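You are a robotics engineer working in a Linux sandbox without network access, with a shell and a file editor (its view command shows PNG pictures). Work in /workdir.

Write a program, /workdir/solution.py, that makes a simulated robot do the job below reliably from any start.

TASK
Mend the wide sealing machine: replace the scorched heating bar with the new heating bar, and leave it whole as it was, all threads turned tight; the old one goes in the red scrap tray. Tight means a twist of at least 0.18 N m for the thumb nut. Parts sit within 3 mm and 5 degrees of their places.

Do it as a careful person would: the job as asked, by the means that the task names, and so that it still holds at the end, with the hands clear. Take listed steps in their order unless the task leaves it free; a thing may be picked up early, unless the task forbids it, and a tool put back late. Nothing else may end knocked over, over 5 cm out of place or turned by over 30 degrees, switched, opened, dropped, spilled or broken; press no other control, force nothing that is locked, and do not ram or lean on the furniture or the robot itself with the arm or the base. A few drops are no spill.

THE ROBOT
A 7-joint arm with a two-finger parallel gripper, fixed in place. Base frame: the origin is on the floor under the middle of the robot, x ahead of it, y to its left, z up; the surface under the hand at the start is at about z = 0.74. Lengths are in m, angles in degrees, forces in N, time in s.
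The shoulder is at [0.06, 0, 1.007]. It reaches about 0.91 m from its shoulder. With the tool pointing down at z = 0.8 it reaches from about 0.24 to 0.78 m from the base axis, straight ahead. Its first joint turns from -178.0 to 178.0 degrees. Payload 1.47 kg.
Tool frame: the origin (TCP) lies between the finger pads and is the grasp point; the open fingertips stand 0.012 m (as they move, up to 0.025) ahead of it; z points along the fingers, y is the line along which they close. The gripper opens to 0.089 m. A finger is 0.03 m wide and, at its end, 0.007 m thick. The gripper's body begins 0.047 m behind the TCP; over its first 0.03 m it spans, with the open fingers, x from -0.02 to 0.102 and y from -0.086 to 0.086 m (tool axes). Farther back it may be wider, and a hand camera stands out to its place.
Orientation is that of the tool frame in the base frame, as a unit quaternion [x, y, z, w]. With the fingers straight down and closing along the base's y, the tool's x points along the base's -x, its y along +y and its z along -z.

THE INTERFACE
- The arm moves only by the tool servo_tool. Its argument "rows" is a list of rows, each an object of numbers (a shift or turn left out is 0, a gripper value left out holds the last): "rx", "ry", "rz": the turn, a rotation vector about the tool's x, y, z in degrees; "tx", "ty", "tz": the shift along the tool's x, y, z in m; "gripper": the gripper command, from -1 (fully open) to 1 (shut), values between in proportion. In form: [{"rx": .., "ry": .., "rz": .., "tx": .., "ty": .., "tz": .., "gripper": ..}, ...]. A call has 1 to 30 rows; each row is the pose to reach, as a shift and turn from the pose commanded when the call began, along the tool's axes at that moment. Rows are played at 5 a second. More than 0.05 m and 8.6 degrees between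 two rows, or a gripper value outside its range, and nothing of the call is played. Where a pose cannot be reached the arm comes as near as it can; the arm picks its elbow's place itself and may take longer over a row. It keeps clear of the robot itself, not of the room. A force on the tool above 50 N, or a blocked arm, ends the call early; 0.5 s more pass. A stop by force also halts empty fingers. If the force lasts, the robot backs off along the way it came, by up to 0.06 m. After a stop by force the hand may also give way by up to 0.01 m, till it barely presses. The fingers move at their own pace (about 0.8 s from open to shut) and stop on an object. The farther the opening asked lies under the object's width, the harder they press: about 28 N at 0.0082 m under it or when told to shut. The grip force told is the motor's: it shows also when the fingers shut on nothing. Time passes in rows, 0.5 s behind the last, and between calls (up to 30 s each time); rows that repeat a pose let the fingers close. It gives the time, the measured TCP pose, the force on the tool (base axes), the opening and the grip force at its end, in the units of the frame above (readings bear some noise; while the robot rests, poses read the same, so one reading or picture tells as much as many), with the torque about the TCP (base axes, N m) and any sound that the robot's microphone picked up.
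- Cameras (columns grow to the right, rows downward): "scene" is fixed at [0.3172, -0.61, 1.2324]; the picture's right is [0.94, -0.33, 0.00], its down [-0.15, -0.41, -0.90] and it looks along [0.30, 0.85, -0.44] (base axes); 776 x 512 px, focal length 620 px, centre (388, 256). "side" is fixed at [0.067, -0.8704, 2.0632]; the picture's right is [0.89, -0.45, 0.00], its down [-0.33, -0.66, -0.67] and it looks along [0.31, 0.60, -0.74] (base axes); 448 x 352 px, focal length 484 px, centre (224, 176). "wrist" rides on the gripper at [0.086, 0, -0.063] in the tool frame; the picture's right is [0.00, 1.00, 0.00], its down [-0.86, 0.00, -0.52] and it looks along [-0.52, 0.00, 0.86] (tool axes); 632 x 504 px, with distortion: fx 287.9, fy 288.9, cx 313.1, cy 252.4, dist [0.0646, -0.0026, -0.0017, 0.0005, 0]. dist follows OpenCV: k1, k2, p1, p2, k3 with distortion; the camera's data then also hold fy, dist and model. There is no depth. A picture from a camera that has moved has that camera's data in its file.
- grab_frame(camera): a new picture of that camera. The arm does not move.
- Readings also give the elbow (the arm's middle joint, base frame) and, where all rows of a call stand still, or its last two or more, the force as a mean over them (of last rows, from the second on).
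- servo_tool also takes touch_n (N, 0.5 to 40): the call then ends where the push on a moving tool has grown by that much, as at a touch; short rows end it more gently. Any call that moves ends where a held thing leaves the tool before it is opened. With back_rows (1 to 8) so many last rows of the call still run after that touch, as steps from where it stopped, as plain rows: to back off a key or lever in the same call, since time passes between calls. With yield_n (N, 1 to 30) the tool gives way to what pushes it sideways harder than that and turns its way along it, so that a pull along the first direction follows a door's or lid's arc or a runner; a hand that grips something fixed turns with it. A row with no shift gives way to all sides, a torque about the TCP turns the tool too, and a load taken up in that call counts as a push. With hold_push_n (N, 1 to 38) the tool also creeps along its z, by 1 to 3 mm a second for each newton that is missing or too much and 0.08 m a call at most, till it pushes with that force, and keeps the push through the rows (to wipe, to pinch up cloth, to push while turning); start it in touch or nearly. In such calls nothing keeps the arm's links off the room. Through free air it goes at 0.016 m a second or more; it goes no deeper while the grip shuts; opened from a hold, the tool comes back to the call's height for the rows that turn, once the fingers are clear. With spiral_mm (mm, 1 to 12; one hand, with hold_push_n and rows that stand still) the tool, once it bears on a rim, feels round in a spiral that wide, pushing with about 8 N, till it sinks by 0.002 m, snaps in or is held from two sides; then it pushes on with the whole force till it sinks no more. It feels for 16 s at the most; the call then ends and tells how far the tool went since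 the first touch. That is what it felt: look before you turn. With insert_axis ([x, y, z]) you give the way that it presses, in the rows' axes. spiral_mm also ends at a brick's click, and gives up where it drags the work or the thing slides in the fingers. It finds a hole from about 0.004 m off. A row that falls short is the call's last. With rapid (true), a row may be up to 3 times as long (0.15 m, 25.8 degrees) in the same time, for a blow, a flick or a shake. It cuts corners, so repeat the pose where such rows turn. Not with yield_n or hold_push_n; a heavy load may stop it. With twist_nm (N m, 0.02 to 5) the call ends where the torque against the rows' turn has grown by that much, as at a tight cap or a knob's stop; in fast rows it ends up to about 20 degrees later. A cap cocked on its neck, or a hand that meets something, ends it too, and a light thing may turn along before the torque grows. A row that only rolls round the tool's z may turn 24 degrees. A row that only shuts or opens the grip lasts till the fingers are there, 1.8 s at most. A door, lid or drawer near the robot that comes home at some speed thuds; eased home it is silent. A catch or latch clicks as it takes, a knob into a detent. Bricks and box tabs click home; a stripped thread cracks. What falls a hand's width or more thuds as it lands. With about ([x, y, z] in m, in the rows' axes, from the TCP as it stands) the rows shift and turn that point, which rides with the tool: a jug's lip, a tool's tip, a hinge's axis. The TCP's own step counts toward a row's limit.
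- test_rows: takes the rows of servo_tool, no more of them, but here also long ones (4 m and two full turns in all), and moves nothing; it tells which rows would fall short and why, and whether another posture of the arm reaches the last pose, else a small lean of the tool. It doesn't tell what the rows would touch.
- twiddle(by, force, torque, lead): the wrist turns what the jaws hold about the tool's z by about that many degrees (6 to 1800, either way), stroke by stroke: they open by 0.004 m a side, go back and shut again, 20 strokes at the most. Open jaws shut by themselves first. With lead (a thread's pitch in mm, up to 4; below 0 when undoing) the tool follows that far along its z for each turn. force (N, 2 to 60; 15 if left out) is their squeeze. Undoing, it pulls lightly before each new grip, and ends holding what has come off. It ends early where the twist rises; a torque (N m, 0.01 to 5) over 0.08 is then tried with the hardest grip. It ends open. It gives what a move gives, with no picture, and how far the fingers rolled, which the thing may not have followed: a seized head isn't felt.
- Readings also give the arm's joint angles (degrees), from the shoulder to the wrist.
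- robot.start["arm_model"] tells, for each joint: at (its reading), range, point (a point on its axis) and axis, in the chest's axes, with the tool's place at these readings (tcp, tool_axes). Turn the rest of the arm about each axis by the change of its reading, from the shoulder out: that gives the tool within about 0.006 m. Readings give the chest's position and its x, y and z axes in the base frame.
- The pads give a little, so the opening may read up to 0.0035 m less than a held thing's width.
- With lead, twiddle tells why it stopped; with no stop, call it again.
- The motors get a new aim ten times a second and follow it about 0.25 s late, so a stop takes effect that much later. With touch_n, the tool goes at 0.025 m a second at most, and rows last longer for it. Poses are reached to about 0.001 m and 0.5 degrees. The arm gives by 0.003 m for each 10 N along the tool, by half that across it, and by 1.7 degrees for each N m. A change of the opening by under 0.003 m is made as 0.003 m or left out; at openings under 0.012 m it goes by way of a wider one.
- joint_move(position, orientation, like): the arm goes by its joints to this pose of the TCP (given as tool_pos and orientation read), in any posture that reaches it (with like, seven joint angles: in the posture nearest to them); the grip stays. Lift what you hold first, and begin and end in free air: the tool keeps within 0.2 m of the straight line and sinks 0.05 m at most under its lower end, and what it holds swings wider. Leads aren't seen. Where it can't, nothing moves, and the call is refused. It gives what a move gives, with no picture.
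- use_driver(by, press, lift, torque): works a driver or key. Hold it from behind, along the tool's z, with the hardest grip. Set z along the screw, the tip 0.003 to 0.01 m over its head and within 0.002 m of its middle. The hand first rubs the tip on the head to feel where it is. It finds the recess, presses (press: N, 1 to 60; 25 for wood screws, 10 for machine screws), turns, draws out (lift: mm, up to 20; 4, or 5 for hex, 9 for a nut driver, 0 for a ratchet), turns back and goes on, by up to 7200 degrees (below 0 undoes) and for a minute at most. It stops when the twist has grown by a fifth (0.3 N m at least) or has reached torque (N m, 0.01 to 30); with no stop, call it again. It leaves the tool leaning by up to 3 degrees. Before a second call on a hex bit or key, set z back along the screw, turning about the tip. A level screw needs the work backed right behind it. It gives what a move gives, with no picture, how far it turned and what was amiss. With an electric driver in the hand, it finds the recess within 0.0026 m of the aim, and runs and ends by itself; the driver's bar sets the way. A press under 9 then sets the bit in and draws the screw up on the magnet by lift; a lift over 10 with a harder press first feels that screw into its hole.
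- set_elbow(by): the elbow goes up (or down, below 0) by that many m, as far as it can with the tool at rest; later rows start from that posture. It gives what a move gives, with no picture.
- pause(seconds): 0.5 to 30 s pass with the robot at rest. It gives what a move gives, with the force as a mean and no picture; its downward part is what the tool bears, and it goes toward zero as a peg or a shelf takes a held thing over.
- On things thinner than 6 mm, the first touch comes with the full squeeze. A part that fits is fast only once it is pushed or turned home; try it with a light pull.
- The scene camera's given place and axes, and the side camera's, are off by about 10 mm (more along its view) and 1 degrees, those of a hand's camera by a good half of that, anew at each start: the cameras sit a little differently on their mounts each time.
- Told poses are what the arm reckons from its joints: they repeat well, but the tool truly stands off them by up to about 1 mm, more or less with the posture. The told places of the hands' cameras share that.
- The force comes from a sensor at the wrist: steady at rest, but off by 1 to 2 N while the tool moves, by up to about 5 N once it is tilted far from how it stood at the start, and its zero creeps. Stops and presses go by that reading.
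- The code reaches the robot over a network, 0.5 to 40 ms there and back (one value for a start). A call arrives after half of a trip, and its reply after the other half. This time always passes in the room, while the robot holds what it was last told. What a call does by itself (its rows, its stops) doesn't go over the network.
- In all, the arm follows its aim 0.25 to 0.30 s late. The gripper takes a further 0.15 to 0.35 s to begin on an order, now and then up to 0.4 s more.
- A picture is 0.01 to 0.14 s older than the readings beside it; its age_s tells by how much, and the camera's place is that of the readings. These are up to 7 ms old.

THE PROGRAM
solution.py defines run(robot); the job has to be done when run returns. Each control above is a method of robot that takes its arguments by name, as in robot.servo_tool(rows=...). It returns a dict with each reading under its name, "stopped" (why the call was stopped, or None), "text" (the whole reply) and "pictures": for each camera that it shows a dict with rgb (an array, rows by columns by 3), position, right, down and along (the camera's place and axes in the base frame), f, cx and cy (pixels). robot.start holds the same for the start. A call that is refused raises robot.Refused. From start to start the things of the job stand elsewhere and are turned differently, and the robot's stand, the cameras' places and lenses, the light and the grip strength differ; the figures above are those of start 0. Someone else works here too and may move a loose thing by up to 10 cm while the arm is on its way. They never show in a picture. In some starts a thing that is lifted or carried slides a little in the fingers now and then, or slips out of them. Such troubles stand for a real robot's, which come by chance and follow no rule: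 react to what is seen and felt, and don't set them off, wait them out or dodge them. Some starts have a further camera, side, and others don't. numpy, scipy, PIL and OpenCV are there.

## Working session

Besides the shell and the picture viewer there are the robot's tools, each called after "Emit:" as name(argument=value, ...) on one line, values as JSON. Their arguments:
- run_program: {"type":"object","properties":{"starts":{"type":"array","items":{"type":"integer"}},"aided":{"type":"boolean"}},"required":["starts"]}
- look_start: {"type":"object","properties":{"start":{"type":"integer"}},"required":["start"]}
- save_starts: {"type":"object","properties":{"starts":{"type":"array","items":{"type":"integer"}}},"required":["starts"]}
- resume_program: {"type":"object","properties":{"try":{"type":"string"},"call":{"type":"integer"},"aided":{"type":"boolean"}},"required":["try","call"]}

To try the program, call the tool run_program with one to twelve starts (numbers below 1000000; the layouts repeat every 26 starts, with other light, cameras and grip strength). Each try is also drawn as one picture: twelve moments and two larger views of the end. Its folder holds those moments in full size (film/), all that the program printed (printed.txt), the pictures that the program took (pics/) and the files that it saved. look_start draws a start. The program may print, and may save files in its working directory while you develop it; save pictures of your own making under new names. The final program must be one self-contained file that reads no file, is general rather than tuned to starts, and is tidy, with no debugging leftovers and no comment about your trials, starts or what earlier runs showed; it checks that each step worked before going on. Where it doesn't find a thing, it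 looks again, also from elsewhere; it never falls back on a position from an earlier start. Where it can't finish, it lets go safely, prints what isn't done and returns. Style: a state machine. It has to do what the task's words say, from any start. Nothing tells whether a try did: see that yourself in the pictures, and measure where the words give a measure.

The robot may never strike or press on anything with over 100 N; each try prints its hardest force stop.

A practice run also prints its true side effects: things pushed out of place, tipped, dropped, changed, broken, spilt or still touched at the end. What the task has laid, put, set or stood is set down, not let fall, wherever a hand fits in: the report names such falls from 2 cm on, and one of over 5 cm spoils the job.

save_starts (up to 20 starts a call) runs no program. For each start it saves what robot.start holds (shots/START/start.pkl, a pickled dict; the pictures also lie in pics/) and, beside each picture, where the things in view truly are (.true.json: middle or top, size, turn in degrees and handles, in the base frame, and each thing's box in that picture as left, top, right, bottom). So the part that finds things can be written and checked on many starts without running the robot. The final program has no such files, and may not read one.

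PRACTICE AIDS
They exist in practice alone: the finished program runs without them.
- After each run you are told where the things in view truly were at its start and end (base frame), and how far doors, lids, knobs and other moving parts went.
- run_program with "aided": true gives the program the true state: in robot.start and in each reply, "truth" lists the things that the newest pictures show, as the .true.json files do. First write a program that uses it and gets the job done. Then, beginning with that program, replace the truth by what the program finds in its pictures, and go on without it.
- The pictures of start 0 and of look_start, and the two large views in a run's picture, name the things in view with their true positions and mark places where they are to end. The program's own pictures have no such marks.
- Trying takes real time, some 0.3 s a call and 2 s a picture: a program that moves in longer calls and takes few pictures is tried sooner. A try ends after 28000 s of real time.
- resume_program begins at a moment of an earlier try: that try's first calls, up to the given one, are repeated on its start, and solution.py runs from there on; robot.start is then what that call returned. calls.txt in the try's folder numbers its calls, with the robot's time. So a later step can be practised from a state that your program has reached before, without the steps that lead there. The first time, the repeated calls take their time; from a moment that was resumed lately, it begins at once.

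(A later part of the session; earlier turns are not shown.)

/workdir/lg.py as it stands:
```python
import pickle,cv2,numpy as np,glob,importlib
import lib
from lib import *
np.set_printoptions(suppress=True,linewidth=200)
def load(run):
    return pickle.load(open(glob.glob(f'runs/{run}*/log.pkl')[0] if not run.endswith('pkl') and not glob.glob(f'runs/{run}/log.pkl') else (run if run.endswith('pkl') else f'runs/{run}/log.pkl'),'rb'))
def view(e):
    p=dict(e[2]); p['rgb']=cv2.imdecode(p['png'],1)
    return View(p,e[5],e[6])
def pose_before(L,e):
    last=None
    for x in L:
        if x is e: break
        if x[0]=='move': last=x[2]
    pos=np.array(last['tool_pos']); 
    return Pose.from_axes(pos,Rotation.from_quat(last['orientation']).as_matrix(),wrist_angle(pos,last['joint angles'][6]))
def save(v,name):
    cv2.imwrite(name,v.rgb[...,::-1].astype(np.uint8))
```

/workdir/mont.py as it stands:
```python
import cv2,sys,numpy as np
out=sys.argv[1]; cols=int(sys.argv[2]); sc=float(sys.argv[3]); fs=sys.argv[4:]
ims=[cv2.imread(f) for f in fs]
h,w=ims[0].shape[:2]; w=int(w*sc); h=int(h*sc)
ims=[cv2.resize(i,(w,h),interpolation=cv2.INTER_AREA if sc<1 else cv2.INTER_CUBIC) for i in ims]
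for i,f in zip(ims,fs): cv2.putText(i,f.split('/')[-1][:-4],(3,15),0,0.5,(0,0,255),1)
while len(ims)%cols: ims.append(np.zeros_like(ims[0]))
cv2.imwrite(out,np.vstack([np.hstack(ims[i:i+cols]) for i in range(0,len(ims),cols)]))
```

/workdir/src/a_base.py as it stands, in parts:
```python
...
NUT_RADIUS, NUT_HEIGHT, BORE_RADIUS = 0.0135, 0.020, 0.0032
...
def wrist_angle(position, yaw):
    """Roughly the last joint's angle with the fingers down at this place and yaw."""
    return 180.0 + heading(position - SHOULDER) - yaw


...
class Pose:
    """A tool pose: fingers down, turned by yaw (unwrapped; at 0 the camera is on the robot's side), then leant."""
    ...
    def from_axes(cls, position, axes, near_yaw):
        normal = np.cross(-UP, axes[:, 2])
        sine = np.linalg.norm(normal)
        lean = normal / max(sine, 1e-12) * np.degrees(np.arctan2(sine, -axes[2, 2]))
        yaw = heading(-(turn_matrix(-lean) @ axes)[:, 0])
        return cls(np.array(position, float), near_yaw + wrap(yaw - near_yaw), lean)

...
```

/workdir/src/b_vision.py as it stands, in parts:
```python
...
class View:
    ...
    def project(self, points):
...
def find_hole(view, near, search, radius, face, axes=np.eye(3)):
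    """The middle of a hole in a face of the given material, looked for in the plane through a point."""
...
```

Emit:
run_program(starts=[0,1,2,3,4,5], aided=true)

```text
start 0: the program ran to its end; ended at 292 s after 130 calls; force stops 0; side effects: none; picture: runs/012_start0/film.png
truly, at the start (base frame, m): new heating bar middle [0.53, -0.106, 0.746], turned -8.0 degrees; thumb nut middle [0.53, 0.198, 0.817], turned -90.0 degrees; thumb nut middle [0.53, -0.038, 0.817], turned -90.0 degrees; scorched heating bar middle [0.53, 0.08, 0.801], turned -90.0 degrees; scrap tray top [0.59, 0.35, 0.744], turned -90.0 degrees; press bar middle [0.649, 0.08, 0.908], turned to 100.0 degrees (shut 0.0, open 100.0); red scrap tray middle [0.59, 0.35, 0.754], turned -90.0 degrees
truly, at the end (base frame, m): new heating bar middle [0.53, -0.106, 0.746], turned -8.0 degrees; thumb nut middle [0.411, 0.233, 0.75], turned 119.0 degrees; thumb nut middle [0.42, 0.01, 0.75], turned -12.0 degrees; scorched heating bar middle [0.53, 0.08, 0.801], turned -90.0 degrees; scrap tray top [0.59, 0.35, 0.744], turned -90.0 degrees; press bar middle [0.649, 0.08, 0.908], turned to 100.0 degrees (shut 0.0, open 100.0); red scrap tray middle [0.59, 0.35, 0.754], turned -90.0 degrees; bar rest middle [0.58, -0.195, 0.746], turned 0.0 degrees; leaflet middle [0.861, 0.031, 0.873], turned -86.0 degrees
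truly, parts that move: press bar turns from 0 (shut) to 100 (open) degrees: 100 at the start, 100 to 100 on the way, 100 at the end
[0 s] find_machine
[4 s] calibrate
machine at [0.5301 0.0814 0.7398], turned 0.11
[34 s] survey
      < survey call 37 new h [0.53, -0.106, 0.746] -8 t0; thumb [0.53, 0.198, 0.817] -90 t0; thumb [0.53, -0.038, 0.817] -90 t0; scorc [0.53, 0.08, 0.801] -90 t0
[42 s] next_step
[42 s] undo_nut
[160 s] park_nut
   !! 83 166.9 [0.4206, 0.0108, 0.7698] 0.0265 stopped in row 5: the force on the tool changed by as much as was asked; the commanded pose now lies on the row's line, as far along as the tool got {'stopped in row 5': "the force on the tool changed by as much as was asked; the commanded pose now lies on the row's line, as far along as the tool got"}
   !! 84 167.8 [0.4206, 0.0109, 0.7698] 0.0265 stopped in row 2: the force on the tool changed by as much as was asked; the commanded pose now lies on the row's line, as far along as the tool got {'stopped in row 2': "the force on the tool changed by as much as was asked; the commanded pose now lies on the row's line, as far along as the tool got"}
      < park_nut call 87 new h [0.53, -0.106, 0.746] -8 t0; thumb [0.53, 0.198, 0.817] -90 t0; thumb [0.42, 0.01, 0.75] -12 t0; scorc [0.53, 0.08, 0.801] -90 t0; red s [0.59, 0.35, 0.754] -90 t0
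[170 s] next_step
[170 s] undo_nut
[288 s] park_nut
   !! 130 291.9 [0.4202, 0.1497, 0.8537] 0.0 stopped in row 11: the held thing left the tool; the commanded pose is now the measured one {'stopped in row 11': 'the held thing left the tool; the commanded pose is now the measured one'}
      < park_nut call 130 new h [0.53, -0.106, 0.746] -8 t0; thumb [0.411, 0.233, 0.75] 119 t180; thumb [0.42, 0.01, 0.75] -12 t0; scorc [0.53, 0.08, 0.801] -90 t0; red s [0.59, 0.35, 0.754] -90 t0
not done: Dropped()
real 453 calls 130

start 1: the program ran to its end; ended at 674 s after 299 calls; force stops 0; side effects: none; picture: runs/012_start1/film.png
truly, at the start (base frame, m): new heating bar middle [0.598, -0.202, 0.758], turned -29.0 degrees; thumb nut middle [0.53, 0.198, 0.817], turned -90.0 degrees; thumb nut middle [0.53, -0.038, 0.817], turned -90.0 degrees; scorched heating bar middle [0.53, 0.08, 0.801], turned -90.0 degrees; scrap tray top [0.59, 0.35, 0.744], turned -90.0 degrees; soy cracker pack middle [0.479, -0.353, 0.767], turned -16.0 degrees; shrimp cracker pack middle [0.56, -0.353, 0.767], turned 95.0 degrees; soy cracker pack middle [0.479, -0.434, 0.767], turned -53.0 degrees; bar rest middle [0.58, -0.195, 0.746], turned 0.0 degrees; seaweed cracker pack middle [0.56, -0.434, 0.767], turned 58.0 degrees; soy cracker pack middle [0.641, -0.353, 0.767], turned -154.0 degrees; seaweed cracker pack middle [0.479, -0.515, 0.767], turned -90.0 degrees; seaweed cracker pack middle [0.641, -0.434, 0.767], turned 169.0 degrees; soy cracker pack middle [0.56, -0.515, 0.767], turned 21.0 degrees; press bar middle [0.649, 0.08, 0.908], turned to 100.0 degrees (shut 0.0, open 100.0)
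truly, at the end (base frame, m): new heating bar middle [0.531, 0.08, 0.801], turned -90.0 degrees; thumb nut middle [0.53, 0.198, 0.817], turned -74.0 degrees; thumb nut middle [0.53, -0.038, 0.817], turned 17.0 degrees; scorched heating bar middle [0.591, 0.351, 0.75], turned 1.0 degrees; scrap tray top [0.59, 0.35, 0.744], turned -90.0 degrees; press bar middle [0.649, 0.08, 0.908], turned to 100.0 degrees (shut 0.0, open 100.0); red scrap tray middle [0.59, 0.35, 0.754], turned -90.0 degrees; leaflet middle [0.849, 0.007, 0.873], turned -93.0 degrees; bar rest middle [0.58, -0.195, 0.746], turned 0.0 degrees
truly, parts that move: press bar turns from 0 (shut) to 100 (open) degrees: 100 at the start, 100 to 100 on the way, 100 at the end
00028663 -0.00025938  0.00629546] None
      < start_nut call 258 new h [0.531, 0.08, 0.801] -90 t0; thumb [0.53, 0.198, 0.823] -161 t0; thumb [0.53, -0.038, 0.817] 17 t0; scorc [0.591, 0.351, 0.75] 1 t0; red s [0.59, 0.35, 0.754] -90 t0
[557 s] tighten_nut
tighten 130 False [ 0.16 -0.35  0.04] None
tighten 130 False [ 0.27 -0.22  0.03] None
tighten 130 False [ 0.15 -0.06  0.03] None
tighten 130 False [ 0.31 -0.17  0.02] None
tighten 130 False [ 0.26 -0.23  0.04] None
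tighten 130 False [ 0.23 -0.17  0.03] None
tighten 130 False [ 0.32 -0.11  0.02] None
tighten 130 False [ 0.21 -0.09  0.03] None
tighten 130 False [ 0.29 -0.2   0.04] None
tighten 130 False [ 0.18 -0.29  0.04] None
tighten 130 False [0.19 0.02 0.03] None
tighten 130 False [ 0.26 -0.22  0.04] None
tighten 130 False [ 0.33 -0.2   0.04] None
tighten 130 False [ 0.25 -0.2   0.02] None
tighten 130 False [ 0.31 -0.19  0.03] None
   !! 290 654.5 [0.5308, 0.201, 0.8333] 0.026 stopped in row 7: the torque grew by the amount asked; the commanded pose is now the measured one {'stopped in row 7': 'the torque grew by the amount asked; the commanded pose is now the measured one'}
tighten 97 False [ 0.05  0.01 -0.13] stopped in row 7: the torque grew by the amount asked; the commanded pose is now the measured one
   !! 292 663.3 [0.5289, 0.1987, 0.8364] 0.026 stopped in row 11: the torque grew by the amount asked; the commanded pose is now the measured one {'stopped in row 11': 'the torque grew by the amount asked; the commanded pose is now the measured one'}
tighten 19 True [-0.22  0.07 -0.04] stopped in row 11: the torque grew by the amount asked; the commanded pose is now the measured one
   !! 294 667.3 [0.5291, 0.198, 0.8357] 0.0269 stopped in row 3: the torque grew by the amount asked; the commanded pose is now the measured one {'stopped in row 3': 'the torque grew by the amount asked; the commanded pose is now the measured one'}
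tighten 1 True [-0.01 -0.03 -0.14] stopped in row 3: the torque grew by the amount asked; the commanded pose is now the measured one
      < tighten_nut call 296 new h [0.531, 0.08, 0.801] -90 t0; thumb [0.53, 0.198, 0.817] -74 t0; thumb [0.53, -0.038, 0.817] 17 t0; scorc [0.591, 0.351, 0.75] 1 t0; red s [0.59, 0.35, 0.754] -90 t0
[670 s] next_step
[670 s] inspect
      < inspect call 299 new h [0.531, 0.08, 0.801] -90 t0; thumb [0.53, 0.198, 0.817] -74 t0; thumb [0.53, -0.038, 0.817] 17 t0; scorc [0.591, 0.351, 0.75] 1 t0; red s [0.59, 0.35, 0.754] -90 t0
real 987 calls 299

start 2: the program ran to its end; ended at 698 s after 331 calls; force stops 0; side effects: none; picture: runs/012_start2/film.png
truly, at the start (base frame, m): new heating bar middle [0.553, -0.216, 0.755], turned -148.0 degrees; thumb nut middle [0.53, 0.148, 0.817], turned -90.0 degrees; thumb nut middle [0.53, -0.088, 0.817], turned -90.0 degrees; scorched heating bar middle [0.53, 0.03, 0.801], turned -90.0 degrees; scrap tray top [0.59, 0.3, 0.744], turned -90.0 degrees; red scrap tray middle [0.59, 0.3, 0.754], turned -90.0 degrees; press bar middle [0.649, 0.03, 0.908], turned to 100.0 degrees (shut 0.0, open 100.0)
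truly, at the end (base frame, m): new heating bar middle [0.531, 0.03, 0.801], turned -90.0 degrees; thumb nut middle [0.53, 0.148, 0.817], turned -70.0 degrees; thumb nut middle [0.53, -0.088, 0.817], turned -62.0 degrees; scorched heating bar middle [0.592, 0.302, 0.75], turned -1.0 degrees; scrap tray top [0.59, 0.3, 0.744], turned -90.0 degrees; press bar middle [0.649, 0.03, 0.908], turned to 100.0 degrees (shut 0.0, open 100.0); red scrap tray middle [0.59, 0.3, 0.754], turned -90.0 degrees; leaflet middle [0.881, -0.019, 0.873], turned -91.0 degrees; bar rest middle [0.58, -0.244, 0.746], turned 0.0 degrees
truly, parts that move: press bar turns from 0 (shut) to 100 (open) degrees: 100 at the start, 100 to 100 on the way, 100 at the end

sunk [-0.00030308  0.00016734  0.00700004] None
      < start_nut call 290 new h [0.531, 0.03, 0.801] -90 t0; thumb [0.53, 0.148, 0.823] -168 t0; thumb [0.53, -0.088, 0.817] -62 t0; scorc [0.592, 0.302, 0.75] -1 t0; red s [0.59, 0.3, 0.754] -90 t0
[581 s] tighten_nut
tighten 130 False [-0.07  0.33  0.03] None
tighten 130 False [-0.09  0.34  0.03] None
tighten 130 False [-0.01  0.35  0.02] None
tighten 130 False [-0.07  0.3   0.03] None
tighten 130 False [-0.01  0.29  0.03] None
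tighten 130 False [-0.03  0.29  0.03] None
tighten 130 False [-0.09  0.34  0.03] None
tighten 130 False [0.02 0.36 0.03] None
tighten 130 False [0.03 0.31 0.03] None
tighten 130 False [0.03 0.31 0.02] None
tighten 130 False [-0.06  0.34  0.03] None
tighten 130 False [-0.01  0.37  0.03] None
tighten 130 False [0.04 0.23 0.  ] None
tighten 130 False [0.06 0.27 0.03] None
tighten 130 False [0.04 0.32 0.03] None
   !! 322 677.0 [0.5292, 0.1481, 0.834] 0.0259 stopped in row 7: the torque grew by the amount asked; the commanded pose is now the measured one {'stopped in row 7': 'the torque grew by the amount asked; the commanded pose is now the measured one'}
tighten 93 False [ 0.17  0.09 -0.19] stopped in row 7: the torque grew by the amount asked; the commanded pose is now the measured one
   !! 324 685.8 [0.5301, 0.1485, 0.8356] 0.0259 stopped in row 9: the torque grew by the amount asked; the commanded pose is now the measured one {'stopped in row 9': 'the torque grew by the amount asked; the commanded pose is now the measured one'}
tighten 16 True [-0.24  0.36 -0.1 ] stopped in row 9: the torque grew by the amount asked; the commanded pose is now the measured one
   !! 326 691.2 [0.5302, 0.1485, 0.8357] 0.0259 stopped in row 9: the torque grew by the amount asked; the commanded pose is now the measured one {'stopped in row 9': 'the torque grew by the amount asked; the commanded pose is now the measured one'}
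tighten 14 True [-0.2   0.23 -0.13] stopped in row 9: the torque grew by the amount asked; the commanded pose is now the measured one
      < tighten_nut call 328 new h [0.531, 0.03, 0.801] -90 t0; thumb [0.53, 0.148, 0.817] -70 t0; thumb [0.53, -0.088, 0.817] -62 t0; scorc [0.592, 0.302, 0.75] -1 t0; red s [0.59, 0.3, 0.754] -90 t0
[694 s] next_step
[694 s] inspect
      < inspect call 331 new h [0.531, 0.03, 0.801] -90 t0; thumb [0.53, 0.148, 0.817] -70 t0; thumb [0.53, -0.088, 0.817] -62 t0; scorc [0.592, 0.302, 0.75] -1 t0; red s [0.59, 0.3, 0.754] -90 t0
real 1064 calls 331

start 3: the program ran to its end; ended at 659 s after 296 calls; force stops 0; side effects: none; picture: runs/012_start3/film.png
truly, at the start (base frame, m): new heating bar middle [0.496, -0.249, 0.758], turned 160.0 degrees; thumb nut middle [0.53, 0.148, 0.817], turned -90.0 degrees; thumb nut middle [0.53, -0.088, 0.817], turned -90.0 degrees; scorched heating bar middle [0.53, 0.03, 0.801], turned -90.0 degrees; scrap tray top [0.59, 0.3, 0.744], turned -90.0 degrees; soy cracker pack middle [0.479, -0.403, 0.767], turned -16.0 degrees; shrimp cracker pack middle [0.56, -0.403, 0.767], turned 95.0 degrees; soy cracker pack middle [0.479, -0.484, 0.767], turned -53.0 degrees; bar rest middle [0.58, -0.242, 0.746], turned 0.0 degrees
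truly, at the end (base frame, m): new heating bar middle [0.53, 0.03, 0.801], turned 90.0 degrees; thumb nut middle [0.53, 0.148, 0.817], turned -86.0 degrees; thumb nut middle [0.53, -0.088, 0.817], turned -74.0 degrees; scorched heating bar middle [0.591, 0.301, 0.75], turned 1.0 degrees; scrap tray top [0.59, 0.3, 0.744], turned -90.0 degrees; press bar middle [0.649, 0.03, 0.908], turned to 100.0 degrees (shut 0.0, open 100.0); leaflet middle [0.778, -0.036, 0.873], turned -90.0 degrees; red scrap tray middle [0.59, 0.3, 0.754], turned -90.0 degrees; bar rest middle [0.58, -0.242, 0.746], turned 0.0 degrees
truly, parts that move: press bar turns from 0 (shut) to 100 (open) degrees: 100 at the start, 100 to 100 on the way, 100 at the end
.00115145 0.00032418 0.00619808] None
      < start_nut call 255 new h [0.53, 0.03, 0.801] 90 t0; thumb [0.53, 0.148, 0.823] -171 t0; thumb [0.53, -0.088, 0.817] -74 t0; scorc [0.591, 0.301, 0.75] 1 t0; red s [0.59, 0.3, 0.754] -90 t0
[541 s] tighten_nut
tighten 130 False [ 0.18 -0.22  0.04] None
tighten 130 False [ 0.16 -0.28  0.04] None
tighten 130 False [ 0.23 -0.24  0.04] None
tighten 130 False [ 0.18 -0.29  0.01] None
tighten 130 False [ 0.22 -0.32  0.05] None
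tighten 130 False [ 0.22 -0.4   0.03] None
tighten 130 False [ 0.24 -0.31  0.02] None
tighten 130 False [ 0.2  -0.27  0.03] None
tighten 130 False [ 0.21 -0.29  0.02] None
tighten 130 False [ 0.3  -0.28  0.03] None
tighten 130 False [ 0.18 -0.28  0.02] None
tighten 130 False [ 0.2  -0.32  0.04] None
tighten 130 False [ 0.14 -0.33  0.03] None
tighten 130 False [ 0.17 -0.37  0.03] None
tighten 130 False [ 0.18 -0.18  0.03] None
   !! 287 638.6 [0.5287, 0.1511, 0.8321] 0.0268 stopped in row 5: the torque grew by the amount asked; the commanded pose is now the measured one {'stopped in row 5': 'the torque grew by the amount asked; the commanded pose is now the measured one'}
tighten 58 False [ 0.03 -0.26 -0.1 ] stopped in row 5: the torque grew by the amount asked; the commanded pose is now the measured one
   !! 289 647.9 [0.5292, 0.1489, 0.8372] 0.0259 stopped in row 16: the torque grew by the amount asked; the commanded pose is now the measured one {'stopped in row 16': 'the torque grew by the amount asked; the commanded pose is now the measured one'}
tighten 30 True [ 0.18 -0.32 -0.19] stopped in row 16: the torque grew by the amount asked; the commanded pose is now the measured one
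   !! 291 651.8 [0.5295, 0.1486, 0.837] 0.0259 stopped in row 2: the torque grew by the amount asked; the commanded pose is now the measured one {'stopped in row 2': 'the torque grew by the amount asked; the commanded pose is now the measured one'}
tighten 1 True [ 0.05 -0.15 -0.34] stopped in row 2: the torque grew by the amount asked; the commanded pose is now the measured one
      < tighten_nut call 293 new h [0.53, 0.03, 0.801] 90 t0; thumb [0.53, 0.148, 0.817] -86 t0; thumb [0.53, -0.088, 0.817] -74 t0; scorc [0.591, 0.301, 0.75] 1 t0; red s [0.59, 0.3, 0.754] -90 t0
[654 s] next_step
[654 s] inspect
      < inspect call 296 new h [0.53, 0.03, 0.801] 90 t0; thumb [0.53, 0.148, 0.817] -86 t0; thumb [0.53, -0.088, 0.817] -74 t0; scorc [0.591, 0.301, 0.75] 1 t0; red s [0.59, 0.3, 0.754] -90 t0
real 1024 calls 296

start 4: the program ran to its end; ended at 288 s after 129 calls; force stops 0; side effects: none; picture: runs/012_start4/film.png
truly, at the start (base frame, m): new heating bar middle [0.675, -0.254, 0.753], turned -21.0 degrees; thumb nut middle [0.63, 0.098, 0.817], turned -90.0 degrees; thumb nut middle [0.63, -0.138, 0.817], turned -90.0 degrees; scorched heating bar middle [0.63, -0.02, 0.801], turned -90.0 degrees; scrap tray top [0.69, 0.25, 0.744], turned -90.0 degrees; soy cracker pack middle [0.579, -0.453, 0.767], turned -16.0 degrees; soy cracker pack middle [0.579, -0.534, 0.767], turned -53.0 degrees; shrimp cracker pack middle [0.66, -0.453, 0.767], turned 95.0 degrees; bar rest middle [0.68, -0.295, 0.746], turned 0.0 degrees; seaweed cracker pack middle [0.66, -0.534, 0.767], turned 58.0 degrees; seaweed cracker pack middle [0.579, -0.615, 0.767], turned -90.0 degrees; soy cracker pack middle [0.741, -0.453, 0.767], turned -154.0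 degrees
truly, at the end (base frame, m): new heating bar middle [0.675, -0.254, 0.753], turned -21.0 degrees; thumb nut middle [0.534, 0.066, 0.75], turned -44.0 degrees; thumb nut middle [0.521, -0.091, 0.75], turned -88.0 degrees; scorched heating bar middle [0.63, -0.02, 0.801], turned -90.0 degrees; scrap tray top [0.69, 0.25, 0.744], turned -90.0 degrees; press bar middle [0.749, -0.02, 0.908], turned to 100.0 degrees (shut 0.0, open 100.0); red scrap tray middle [0.69, 0.25, 0.754], turned -90.0 degrees; bar rest middle [0.68, -0.295, 0.746], turned 0.0 degrees; leaflet middle [0.975, 0.011, 0.873], turned -91.0 degrees
truly, parts that move: press bar turns from 0 (shut) to 100 (open) degrees: 100 at the start, 100 to 100 on the way, 100 at the end
[0 s] find_machine
[10 s] calibrate
machine at [ 0.6307 -0.0199  0.7397], turned 0.09
[39 s] survey
      < survey call 38 new h [0.675, -0.254, 0.753] -21 t3; thumb [0.63, 0.098, 0.817] -90 t0; thumb [0.63, -0.138, 0.817] -90 t0; scorc [0.63, -0.02, 0.801] -90 t0
[46 s] next_step
[46 s] undo_nut
[158 s] park_nut
   !! 82 164.4 [0.5205, -0.0899, 0.7694] 0.0269 stopped in row 5: the force on the tool changed by as much as was asked; the commanded pose now lies on the row's line, as far along as the tool got {'stopped in row 5': "the force on the tool changed by as much as was asked; the commanded pose now lies on the row's line, as far along as the tool got"}
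   !! 83 165.4 [0.5207, -0.0898, 0.7694] 0.0269 stopped in row 2: the force on the tool changed by as much as was asked; the commanded pose now lies on the row's line, as far along as the tool got {'stopped in row 2': "the force on the tool changed by as much as was asked; the commanded pose now lies on the row's line, as far along as the tool got"}
      < park_nut call 86 new h [0.675, -0.254, 0.753] -21 t3; thumb [0.63, 0.098, 0.817] -90 t0; thumb [0.521, -0.091, 0.75] -88 t0; scorc [0.63, -0.02, 0.801] -90 t0; red s [0.69, 0.25, 0.754] -90 t0
[168 s] next_step
[168 s] undo_nut
[284 s] park_nut
   !! 129 288.2 [0.5246, 0.0521, 0.8536] 0.0 stopped in row 10: the held thing left the tool; the commanded pose is now the measured one {'heard': 'thud', 'stopped in row 10': 'the held thing left the tool; the commanded pose is now the measured one'}
      < park_nut call 129 new h [0.675, -0.254, 0.753] -21 t3; thumb [0.534, 0.066, 0.75] -44 t180; thumb [0.521, -0.091, 0.75] -88 t0; scorc [0.63, -0.02, 0.801] -90 t0; red s [0.69, 0.25, 0.754] -90 t0
not done: Dropped()
real 418 calls 129

start 5: the program ran to its end; ended at 335 s after 153 calls; force stops 0; side effects: seal bar old is still touched; picture: runs/012_start5/film.png
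truly, at the start (base frame, m): new heating bar middle [0.671, -0.014, 0.746], turned -6.0 degrees; thumb nut middle [0.63, 0.298, 0.817], turned -90.0 degrees; thumb nut middle [0.63, 0.062, 0.817], turned -90.0 degrees; scorched heating bar middle [0.63, 0.18, 0.801], turned -90.0 degrees; scrap tray top [0.69, 0.45, 0.744], turned -90.0 degrees
truly, at the end (base frame, m): new heating bar middle [0.671, -0.014, 0.746], turned -6.0 degrees; thumb nut middle [0.521, 0.25, 0.75], turned -117.0 degrees; thumb nut middle [0.521, 0.11, 0.75], turned -95.0 degrees; scorched heating bar middle [0.653, 0.45, 0.838], turned 0.0 degrees; scrap tray top [0.69, 0.45, 0.744], turned -90.0 degrees; red scrap tray middle [0.69, 0.45, 0.754], turned -90.0 degrees; press bar middle [0.749, 0.18, 0.908], turned to 100.0 degrees (shut 0.0, open 100.0); leaflet middle [0.968, 0.273, 0.873], turned -89.0 degrees
truly, parts that move: press bar turns from 0 (shut) to 100 (open) degrees: 100 at the start, 100 to 100 on the way, 100 at the end
anged by as much as was asked; the commanded pose now lies on the row's line, as far along as the tool got {'stopped in row 5': "the force on the tool changed by as much as was asked; the commanded pose now lies on the row's line, as far along as the tool got"}
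   !! 87 181.7 [0.521, 0.1099, 0.7686] 0.0268 stopped in row 2: the force on the tool changed by as much as was asked; the commanded pose now lies on the row's line, as far along as the tool got {'stopped in row 2': "the force on the tool changed by as much as was asked; the commanded pose now lies on the row's line, as far along as the tool got"}
      < park_nut call 90 new h [0.671, -0.014, 0.746] -6 t0; thumb [0.63, 0.298, 0.817] -90 t0; thumb [0.521, 0.11, 0.75] -95 t0; scorc [0.63, 0.18, 0.801] -90 t0; red s [0.69, 0.45, 0.754] -90 t0
[184 s] next_step
[184 s] undo_nut
[300 s] park_nut
   !! 135 307.8 [0.5207, 0.2498, 0.7692] 0.0268 stopped in row 5: the force on the tool changed by as much as was asked; the commanded pose now lies on the row's line, as far along as the tool got {'stopped in row 5': "the force on the tool changed by as much as was asked; the commanded pose now lies on the row's line, as far along as the tool got"}
   !! 136 308.8 [0.5207, 0.2498, 0.7692] 0.0268 stopped in row 2: the force on the tool changed by as much as was asked; the commanded pose now lies on the row's line, as far along as the tool got {'stopped in row 2': "the force on the tool changed by as much as was asked; the commanded pose now lies on the row's line, as far along as the tool got"}
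      < park_nut call 139 new h [0.671, -0.014, 0.746] -6 t0; thumb [0.521, 0.25, 0.75] -117 t0; thumb [0.521, 0.11, 0.75] -95 t0; scorc [0.63, 0.18, 0.801] -90 t0; red s [0.69, 0.45, 0.754] -90 t0
[311 s] next_step
[311 s] take_old_bar
[325 s] scrap_old_bar
old in hand 0.0013554322996939168
   !! 152 333.1 [0.6181, 0.4493, 0.8588] 0.024 None {'out of reach, approached as far as the arm can': 'row 4 (row 4: the arm is stretched; short by 0.012 m and 0.0 degrees)'}
   !! 153 334.7 [0.6177, 0.4502, 0.8592] 0.024 None {'out of reach, approached as far as the arm can': 'row 1 (row 1: the arm is stretched; short by 0.018 m and 0.0 degrees)'}
      < scrap_old_bar call 153 new h [0.671, -0.014, 0.746] -6 t0; thumb [0.521, 0.25, 0.75] -117 t0; thumb [0.521, 0.11, 0.75] -95 t0; scorc [0.653, 0.45, 0.838] 0 t0; red s [0.69, 0.45, 0.754] -90 t0
not done: Failed("the arm didn't get to [0.654 0.451 0.859] (None)")
real 518 calls 153
```

View /workdir/runs/012_start0/film.png

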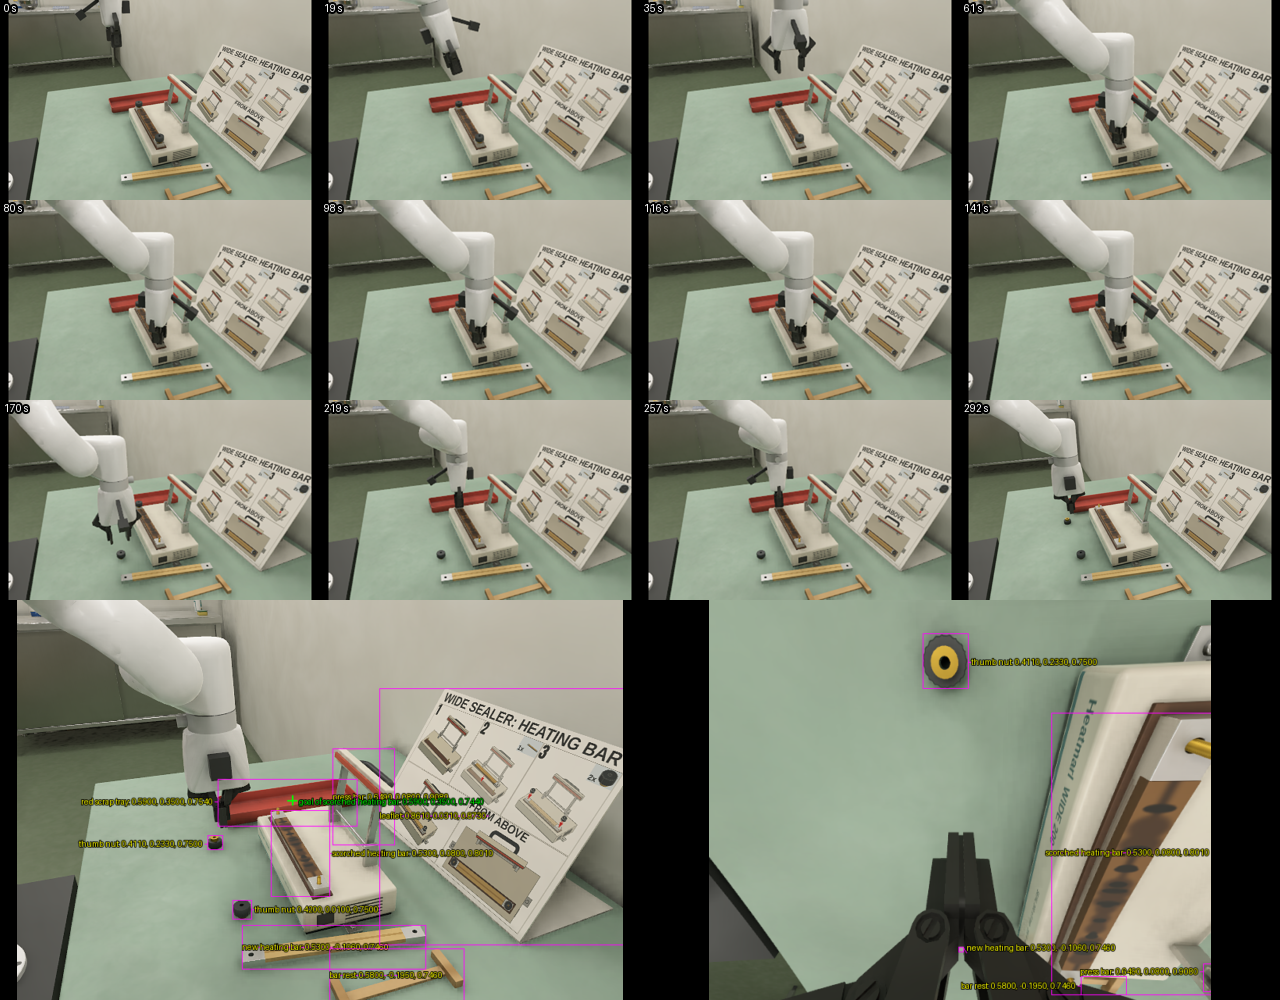

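```bash
cd /workdir; for s in 1 2 3; do echo == $s; grep -v -E "^tighten 130|!!|next_step|<" runs/012_start$s/printed.txt | cut -c1-150 | sed 's/stopped in row/sr/; s/the torque grew.*//' | tail -n +9; done
```

```text
== 1
[303 s] take_old_bar
[318 s] scrap_old_bar
old in hand 0.0008977685891973273
tray (array([0.59128446, 0.35053842, 0.76758097]), array([0.9998477 , 0.01745241, 0.        ])) None
down [-0.00000435  0.00018914 -0.00034734] [-0.2  0.   3.9]
[334 s] take_new_bar
grip 0.03 151.8503997195494
[354 s] seat_new_bar
  line up [ 0.03 -0.24 -0.23] 0.13 [0.33 0.37] 0.01
   down [ 0.2 -0.3 -4.5] [0.1 0.2 0. ] [-0.03  0.    0.  ]
   down [-0.  -0.2 -6. ] [0.  0.2 0. ] [-0.03  0.    0.01]
   down [-0.2 -0.5 -7.7] [0.  0.1 0. ] [-0.01  0.    0.  ]
   down [ 0.7  0.4 -9.2] [-0.2  0.2  0.1] [-0.02 -0.01 -0.01]
depths [0.0063 0.0063]
seated 0.006281168378634545 [-1.  -0.4 -0.1]
[376 s] take_nut
nut in hand [ 0.65921366 -0.19135547  9.81563549] False
[385 s] start_nut
bore [335.08804237 351.20551174] [335.0374927  351.11755012]
sunk [0.00052603 0.00004098 0.00619797] sr 10: it sank and bears again, or is held from two sides; the commanded pose is now the measured 
[398 s] tighten_nut
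tighten 127 False [ 0.02 -0.05  0.04] None
tighten 127 False [-0.04 -0.07  0.02] None
tighten 127 False [-0.12  0.12  0.03] None
tighten 127 False [0.03 0.24 0.04] None
tighten 127 False [-0.04  0.19  0.03] None
tighten 127 False [ 0.03 -0.02  0.03] None
tighten 127 False [-0.14  0.06  0.03] None
tighten 127 False [-0.1   0.13  0.03] None
tighten 127 False [-0.01 -0.01  0.01] None
tighten 127 False [ 0.02 -0.06  0.03] None
tighten 127 False [ 0.06 -0.04  0.  ] None
tighten 127 False [0.03 0.11 0.01] None
tighten 127 False [0.21 0.12 0.04] None
tighten 127 False [-0.16  0.01  0.04] None
tighten 127 False [0.17 0.1  0.03] None
tighten 127 False [-0.08  0.06  0.06] None
tighten 18 False [-0.06  0.    0.01] sr 3: 
tighten 14 True [-0.09  0.   -0.16] sr 9: 
tighten 17 True [-0.1   0.26  0.02] sr 10: 
[516 s] take_nut
nut in hand [-0.00362835 -0.29580287  9.61253   ] False
[529 s] start_nut
bore [334.01737924 352.41257996] [333.86403983 352.47579819]
sunk [ 0.00028663 -0.00025938  0.00629546] None
[557 s] tighten_nut
tighten 97 False [ 0.05  0.01 -0.13] sr 7: 
tighten 19 True [-0.22  0.07 -0.04] sr 11: 
tighten 1 True [-0.01 -0.03 -0.14] sr 3: 
[670 s] inspect
real 987 calls 299
== 2
[200 s] undo_nut
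[316 s] park_nut
[327 s] take_old_bar
[341 s] scrap_old_bar
old in hand 0.00021622303766753994
tray (array([0.59086935, 0.30203008, 0.76683597]), array([ 0.9998477 , -0.01745241,  0.        ])) None
down [0.00112037 0.00033975 0.00029789] [0.3 0.4 0.6]
[358 s] take_new_bar
grip 0.039999999999999994 211.84970216949716
[386 s] seat_new_bar
  line up [ 0.23 -0.07  0.02] 0.1 [0.45 0.07] 0.11
   down [ 0.  -0.  -4.4] [0.1 0.1 0.4] [-0.01  0.01  0.  ]
   down [-0.1  0.4 -5.8] [-0.1  0.   0.3] [ 0.   -0.01  0.  ]
   down [-0.2  0.2 -7.6] [0.  0.  0.3] [0. 0. 0.]
   down [-0.2  0.2 -9.2] [0.2 0.  0.5] [ 0.01  0.05 -0.02]
depths [0.0068 0.0061]
seated 0.0014773486644626386 [-0.6  0.6  1. ]
[409 s] take_nut
nut in hand [-0.2286931  -0.06082666  9.66828044] False
[422 s] start_nut
bore [300.48753436 364.8869165 ] [300.31029911 364.79587745]
sunk [ 0.0002635  -0.00065095  0.00649884] sr 10: it sank and bears again, or is held from two sides; the commanded pose is now the measur
[434 s] tighten_nut
tighten 86 False [-0.21  0.03 -0.11] sr 6: 
tighten 12 True [-0.05  0.05 -0.15] sr 8: 
tighten 4 True [-0.3   0.16 -0.18] sr 3: 
[542 s] take_nut
nut in hand [-0.83751236 -0.14943109  9.05480438] False
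[554 s] start_nut
bore [300.07730601 365.50922644] [300.1786448  365.54362113]
sunk [-0.00030308  0.00016734  0.00700004] None
[581 s] tighten_nut
tighten 93 False [ 0.17  0.09 -0.19] sr 7: 
tighten 16 True [-0.24  0.36 -0.1 ] sr 9: 
tighten 14 True [-0.2   0.23 -0.13] sr 9: 
[694 s] inspect
real 1064 calls 331
== 3
[291 s] take_old_bar
[306 s] scrap_old_bar
old in hand 0.0010541295367558095
tray (array([0.58963032, 0.30088017, 0.76813057]), array([0.9998477 , 0.01745241, 0.        ])) None
down [ 0.00037891  0.00033041 -0.00009456] [-0.3  0.7 -0.6]
[322 s] take_new_bar
grip 0.034999999999999996 165.20358279523802
[342 s] seat_new_bar
  line up [ 0.28 -0.33 -0.54] -0.02 [0.46 0.41] 0.16
   down [ 0.6 -0.5 -4.6] [ 0.1  0.1 -0.1] [ 0.    0.02 -0.01]
   down [ 0.4 -0.3 -6.3] [ 0.  -0.2 -0.1] [0.04 0.02 0.  ]
   down [ 0.2 -0.6 -7.7] [ 0.1 -0.2  0.2] [0.05 0.02 0.  ]
   down [ 0.3 -0.5 -9.4] [-0.1  0.1  0. ] [0.01 0.   0.  ]
depths [0.0072 0.0064]
seated 0.0004668178693250514 [-2.1 -0.8  2.6]
[364 s] take_nut
nut in hand [-0.23197221  0.42021069  9.42421149] False
[374 s] start_nut
bore [321.65863251 350.94706463] [321.65825791 350.94123259]
sunk [-0.00020192  0.00039175  0.00579534] sr 10: it sank and bears again, or is held from two sides; the commanded pose is now the measur
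[394 s] tighten_nut
tighten 131 False [-0.09 -0.12  0.03] None
tighten 131 False [-0.02 -0.02  0.03] None
tighten 105 False [-0.05  0.01 -0.19] sr 7: 
tighten 17 True [ 0.09 -0.07 -0.19] sr 10: 
tighten 2 True [-0.01 -0.2  -0.28] sr 3: 
[502 s] take_nut
nut in hand [0.77782527 0.13258788 9.73286997] False
[514 s] start_nut
bore [321.20854675 348.73741258] [321.18333491 348.82237681]
sunk [0.00115145 0.00032418 0.00619808] None
[541 s] tighten_nut
tighten 58 False [ 0.03 -0.26 -0.1 ] sr 5: 
tighten 30 True [ 0.18 -0.32 -0.19] sr 16: 
tighten 1 True [ 0.05 -0.15 -0.34] sr 2: 
[654 s] inspect
real 1024 calls 296
```

```bash
cd /workdir && cat > mv.py <<'EOF'
import sys
from lg import *
L=load(sys.argv[1]); a,b=int(sys.argv[2]),int(sys.argv[3])
for e in L:
    if a<=e[1]<=b:
        if e[0]=='move':
            r=e[2]; pos=np.array(r['tool_pos']); p=Pose.from_axes(pos,Rotation.from_quat(r['orientation']).as_matrix(),wrist_angle(pos,r['joint angles'][6]))
            print(e[1],r['time_s'],pos,round(p.yaw,1),p.lean.round(1)[:2],'F',r['ft_force'],'T',r['ft_torque'],r['grip_width'],e[3] or '',(r['stopped'] or '')[:45])
        else:
            print(e[1],'pic',e[3][2:4],[(t['name'][:5],t['centre'],t['yaw'],t['tilt']) for t in (e[4] or []) if t['name'] in sys.argv[4:]])
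EOF
grep "<" runs/012_start1/printed.txt | cut -c1-40;  grep "<" runs/012_start2/printed.txt | cut -c1-80; python3 mv.py 012_start1 163 190 "new heating bar"
```

```text
      < survey call 37 new h [0.598, -0.
      < park_nut call 87 new h [0.598, -
      < park_nut call 136 new h [0.598, 
      < scrap_old_bar call 155 new h [0.
      < take_new_bar call 167 new h [0.5
      < seat_new_bar call 186 new h [0.5
      < take_nut call 195 new h [0.531, 
      < start_nut call 202 new h [0.531,
      < tighten_nut call 242 new h [0.53
      < take_nut call 251 new h [0.531, 
      < start_nut call 258 new h [0.531,
      < tighten_nut call 296 new h [0.53
      < inspect call 299 new h [0.531, 0
      < survey call 69 new h [0.553, -0.216, 0.755] -148 t4; thumb [0.53, 0.148,
      < park_nut call 117 new h [0.553, -0.216, 0.755] -148 t4; thumb [0.53, 0.1
      < park_nut call 166 new h [0.553, -0.216, 0.755] -148 t4; thumb [0.422, 0.
      < scrap_old_bar call 186 new h [0.553, -0.216, 0.755] -148 t4; thumb [0.42
      < take_new_bar call 201 new h [0.553, -0.216, 0.755] -148 t4; thumb [0.422
      < seat_new_bar call 220 new h [0.531, 0.03, 0.801] -90 t0; thumb [0.422, 0
      < take_nut call 229 new h [0.531, 0.03, 0.801] -90 t0; thumb [0.422, 0.1, 
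      < start_nut call 236 new h [0.531, 0.03, 0.801] -90 t0; thumb [0.422, 0.1,
      < tighten_nut call 274 new h [0.531, 0.03, 0.801] -90 t0; thumb [0.422, 0.
      < take_nut call 283 new h [0.531, 0.03, 0.801] -90 t0; thumb [0.422, 0.1, 
      < start_nut call 290 new h [0.531, 0.03, 0.801] -90 t0; thumb [0.53, 0.148
      < tighten_nut call 328 new h [0.531, 0.03, 0.801] -90 t0; thumb [0.53, 0.1
      < inspect call 331 new h [0.531, 0.03, 0.801] -90 t0; thumb [0.53, 0.148, 
163 pic ['take_bar', 'take_new_bar'] [('new h', [0.598, -0.202, 0.758], -29.0, 0)]
164 350.0 [ 0.6244 -0.216   0.8032] 151.8 [-0.1 -0.1] F [-0.3, -0.1, 0.2] T [0.01, -0.05, 0.01] 0.0329 {'touch_n': 6} 
165 pic ['take_bar', 'take_new_bar'] [('new h', [0.598, -0.202, 0.758], -29.0, 0)]
166 352.4 [ 0.6243 -0.2163  0.7785] 151.8 [-0.1 -0.1] F [-0.3, 0.0, 0.3] T [0.0, -0.05, 0.01] 0.0329 {'touch_n': 6} 
167 353.7 [ 0.6243 -0.2163  0.7787] 152.3 [-0.1  0. ] F [-0.4, 0.1, 0.7] T [-0.01, -0.05, 0.02] 0.0239  
168 355.1 [ 0.6246 -0.2163  0.7987] 152.3 [-0.1 -0.1] F [-0.5, 0.1, -1.5] T [-0.03, -0.12, 0.01] 0.0239  
169 pic ['held_bar', 'seat_new_bar'] [('new h', [0.598, -0.202, 0.778], -28.0, 0)]
170 357.1 [ 0.6243 -0.2167  0.8616] 152.3 [-0.1 -0.1] F [-0.3, 0.1, -1.5] T [-0.04, -0.09, 0.0] 0.0239  
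171 359.5 [ 0.4318 -0.2168  0.8613] 152.0 [0.  0.1] F [-0.1, -0.1, -1.3] T [-0.01, -0.07, 0.01] 0.0239  
172 362.6 [0.4305 0.0492 0.8612] 90.0 [ 0.2 -0. ] F [-0.2, 0.3, -1.4] T [-0.1, -0.06, 0.0] 0.0239  
173 364.1 [0.5301 0.0497 0.862 ] 90.0 [ 0. -0.] F [-0.4, 0.0, -1.5] T [-0.06, -0.08, 0.0] 0.0239  
174 pic ['held_bar', 'seat_new_bar'] [('new h', [0.53, 0.08, 0.841], -90.0, 0)]
175 365.6 [0.5299 0.0495 0.849 ] 90.1 [-0.3 -0. ] F [-0.3, -0.1, -1.4] T [-0.04, -0.05, 0.01] 0.0239  
176 pic ['held_bar', 'line_up'] [('new h', [0.53, 0.08, 0.828], -90.0, 0)]
177 366.8 [0.5303 0.0497 0.8445] 90.2 [-0.3 -0. ] F [-0.2, 0.1, -1.4] T [-0.07, -0.05, 0.01] 0.0239  
178 367.7 [0.5301 0.0498 0.843 ] 90.2 [-0.3 -0. ] F [-0.3, 0.1, -1.4] T [-0.07, -0.05, 0.02] 0.0239  
179 368.7 [0.5299 0.0495 0.8413] 90.2 [-0.3 -0. ] F [-0.3, 0.0, -1.4] T [-0.05, -0.05, 0.01] 0.0239  
180 369.7 [0.5308 0.0504 0.8398] 90.1 [-0.3 -0. ] F [-0.5, 0.1, -1.3] T [-0.06, -0.06, 0.0] 0.0239  
181 pic ['held_bar', 'seat_new_bar'] [('new h', [0.531, 0.081, 0.819], -90.0, 0)]
182 371.7 [0.5306 0.0502 0.8269] 90.2 [-1. -0.] F [-0.8, 0.1, 0.7] T [0.12, -0.01, 0.03] 0.0239 {'touch_n': 6} stopped in row 7: the force on the tool chang
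183 372.7 [0.5304 0.0501 0.8263] 90.2 [-0.6 -0. ] F [-1.0, -0.4, -0.1] T [0.18, 0.04, -0.05] 0.0239 {'touch_n': 6} stopped in row 2: the force on the tool chang
184 pic ['held_bar', 'seat_new_bar'] [('new h', [0.531, 0.08, 0.805], -90.0, 2)]
185 374.4 [0.5309 0.0503 0.8268] 90.2 [-0.6 -0. ] F [-0.1, 0.1, 0.3] T [-0.01, -0.03, 0.01] 0.0336  
186 375.5 [0.5304 0.0509 0.8665] 90.2 [-0.6 -0. ] F [-0.2, 0.1, 0.1] T [-0.01, -0.03, 0.01] 0.0336  
187 376.9 [0.5305 0.0508 0.9799] 90.2 [-0.6 -0. ] F [-0.1, 0.0, 0.3] T [0.0, -0.02, 0.01] 0.0336  
188 378.2 [0.4222 0.0088 0.9796] 90.1 [-0.1 -0.1] F [-0.1, 0.1, 0.0] T [-0.01, -0.02, 0.0] 0.0416  
189 379.6 [0.422  0.0094 0.8801] 90.2 [-0.2 -0. ] F [-0.1, 0.1, 0.2] T [-0.01, -0.01, 0.01] 0.0416  
190 pic ['take_nut', 'g'] [('new h', [0.531, 0.08, 0.801], -90.0, 0)]
```

```bash
cd /workdir && head -8 runs/012_start2/printed.txt | cut -c1-200; python3 - <<'EOF'
from lg import *
L=load('012_start2')
P=[e for e in L if e[0]=='pic'][:12]
for i,e in enumerate(P):
    v=view(e); im=v.rgb[...,::-1].astype(np.uint8).copy()
    print(e[1],e[3][1:3],np.round(e[5]*[1e3,1e3,1e3,1,1,1],1),None if e[7] is None else np.round(e[7].ravel(),4))
    if e[7] is not None:
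        for t in e[7]:
            cv2.circle(im,tuple(int(c) for c in v.project(t)),6,(0,0,255),1)
            b=find_hole(v,t,0.02,BORE_RADIUS,'nut')
            if b is not None: cv2.circle(im,tuple(int(c) for c in v.project(b)),3,(0,255,0),-1)
    cv2.imwrite(f'v/c{i:02d}.png',im)
EOF
python3 mont.py v/m.png 4 0.6 v/c0[0-9].png v/c1[01].png
```

```text
[0 s] find_machine
[4 s] calibrate
[34 s] find_machine
[40 s] calibrate
machine at [0.5307 0.031  0.7388], turned -0.04
[70 s] survey
      < survey call 69 new h [0.553, -0.216, 0.755] -148 t4; thumb [0.53, 0.148, 0.817] -90 t0; thumb [0.53, -0.088, 0.817] -90 t0; scorc [0.53, 0.03, 0.801] -90 t0
[77 s] next_step
3 ['look', 'look_over'] [0. 0. 0. 0. 0. 0.] None
5 ['look', 'calibrate'] [0. 0. 0. 0. 0. 0.] [ 0.5248 -0.0812  0.827   0.5248  0.1483  0.827 ]
8 ['look', 'calibrate'] [-0.  -0.6  1.1  0.1  0.   0. ] [ 0.5234 -0.0866  0.8307  0.5258  0.1494  0.8307]
12 ['look', 'calibrate'] [ 0.  -0.5  1.2  0.1  0.3  0.2] [ 0.5249 -0.0864  0.8307  0.5272  0.1495  0.8307]
15 ['look', 'calibrate'] [ 0.1 -1.   6.1  0.1  0.6 -0.3] [ 0.5274 -0.0886  0.8264  0.5273  0.1473  0.8263]
17 ['look', 'calibrate'] [ 0.4 -2.1  5.6  0.1  0.6 -0.5] [ 0.5283 -0.0874  0.8263  0.5276  0.1484  0.8262]
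19 ['look', 'calibrate'] [ 3.3 -1.   5.3  0.1  0.6 -0.5] [ 0.5308 -0.0877  0.8269  0.5304  0.1478  0.8264]
22 ['look', 'calibrate'] [ 4.  -1.9  5.2  0.1  0.5 -0.3] [ 0.5309 -0.0871  0.8267  0.5311  0.1485  0.8263]
25 ['look', 'calibrate'] [ 3.9 -1.9  5.1  0.1  0.6 -0.3] [ 0.5311 -0.0872  0.8267  0.5311  0.1485  0.8263]
29 ['look', 'calibrate'] [ 4.2 -1.8  4.9  0.1  0.5 -0.2] [ 0.5306 -0.0871  0.827   0.5313  0.1485  0.8264]
32 ['look', 'calibrate'] [ 3.2 -2.   3.9 -0.   0.7 -0.2] [ 0.5307 -0.0871  0.8277  0.5307  0.1489  0.8256]
35 ['look', 'look_over'] [ 3.2 -1.7  3.2  0.   0.6 -0.2] None
```

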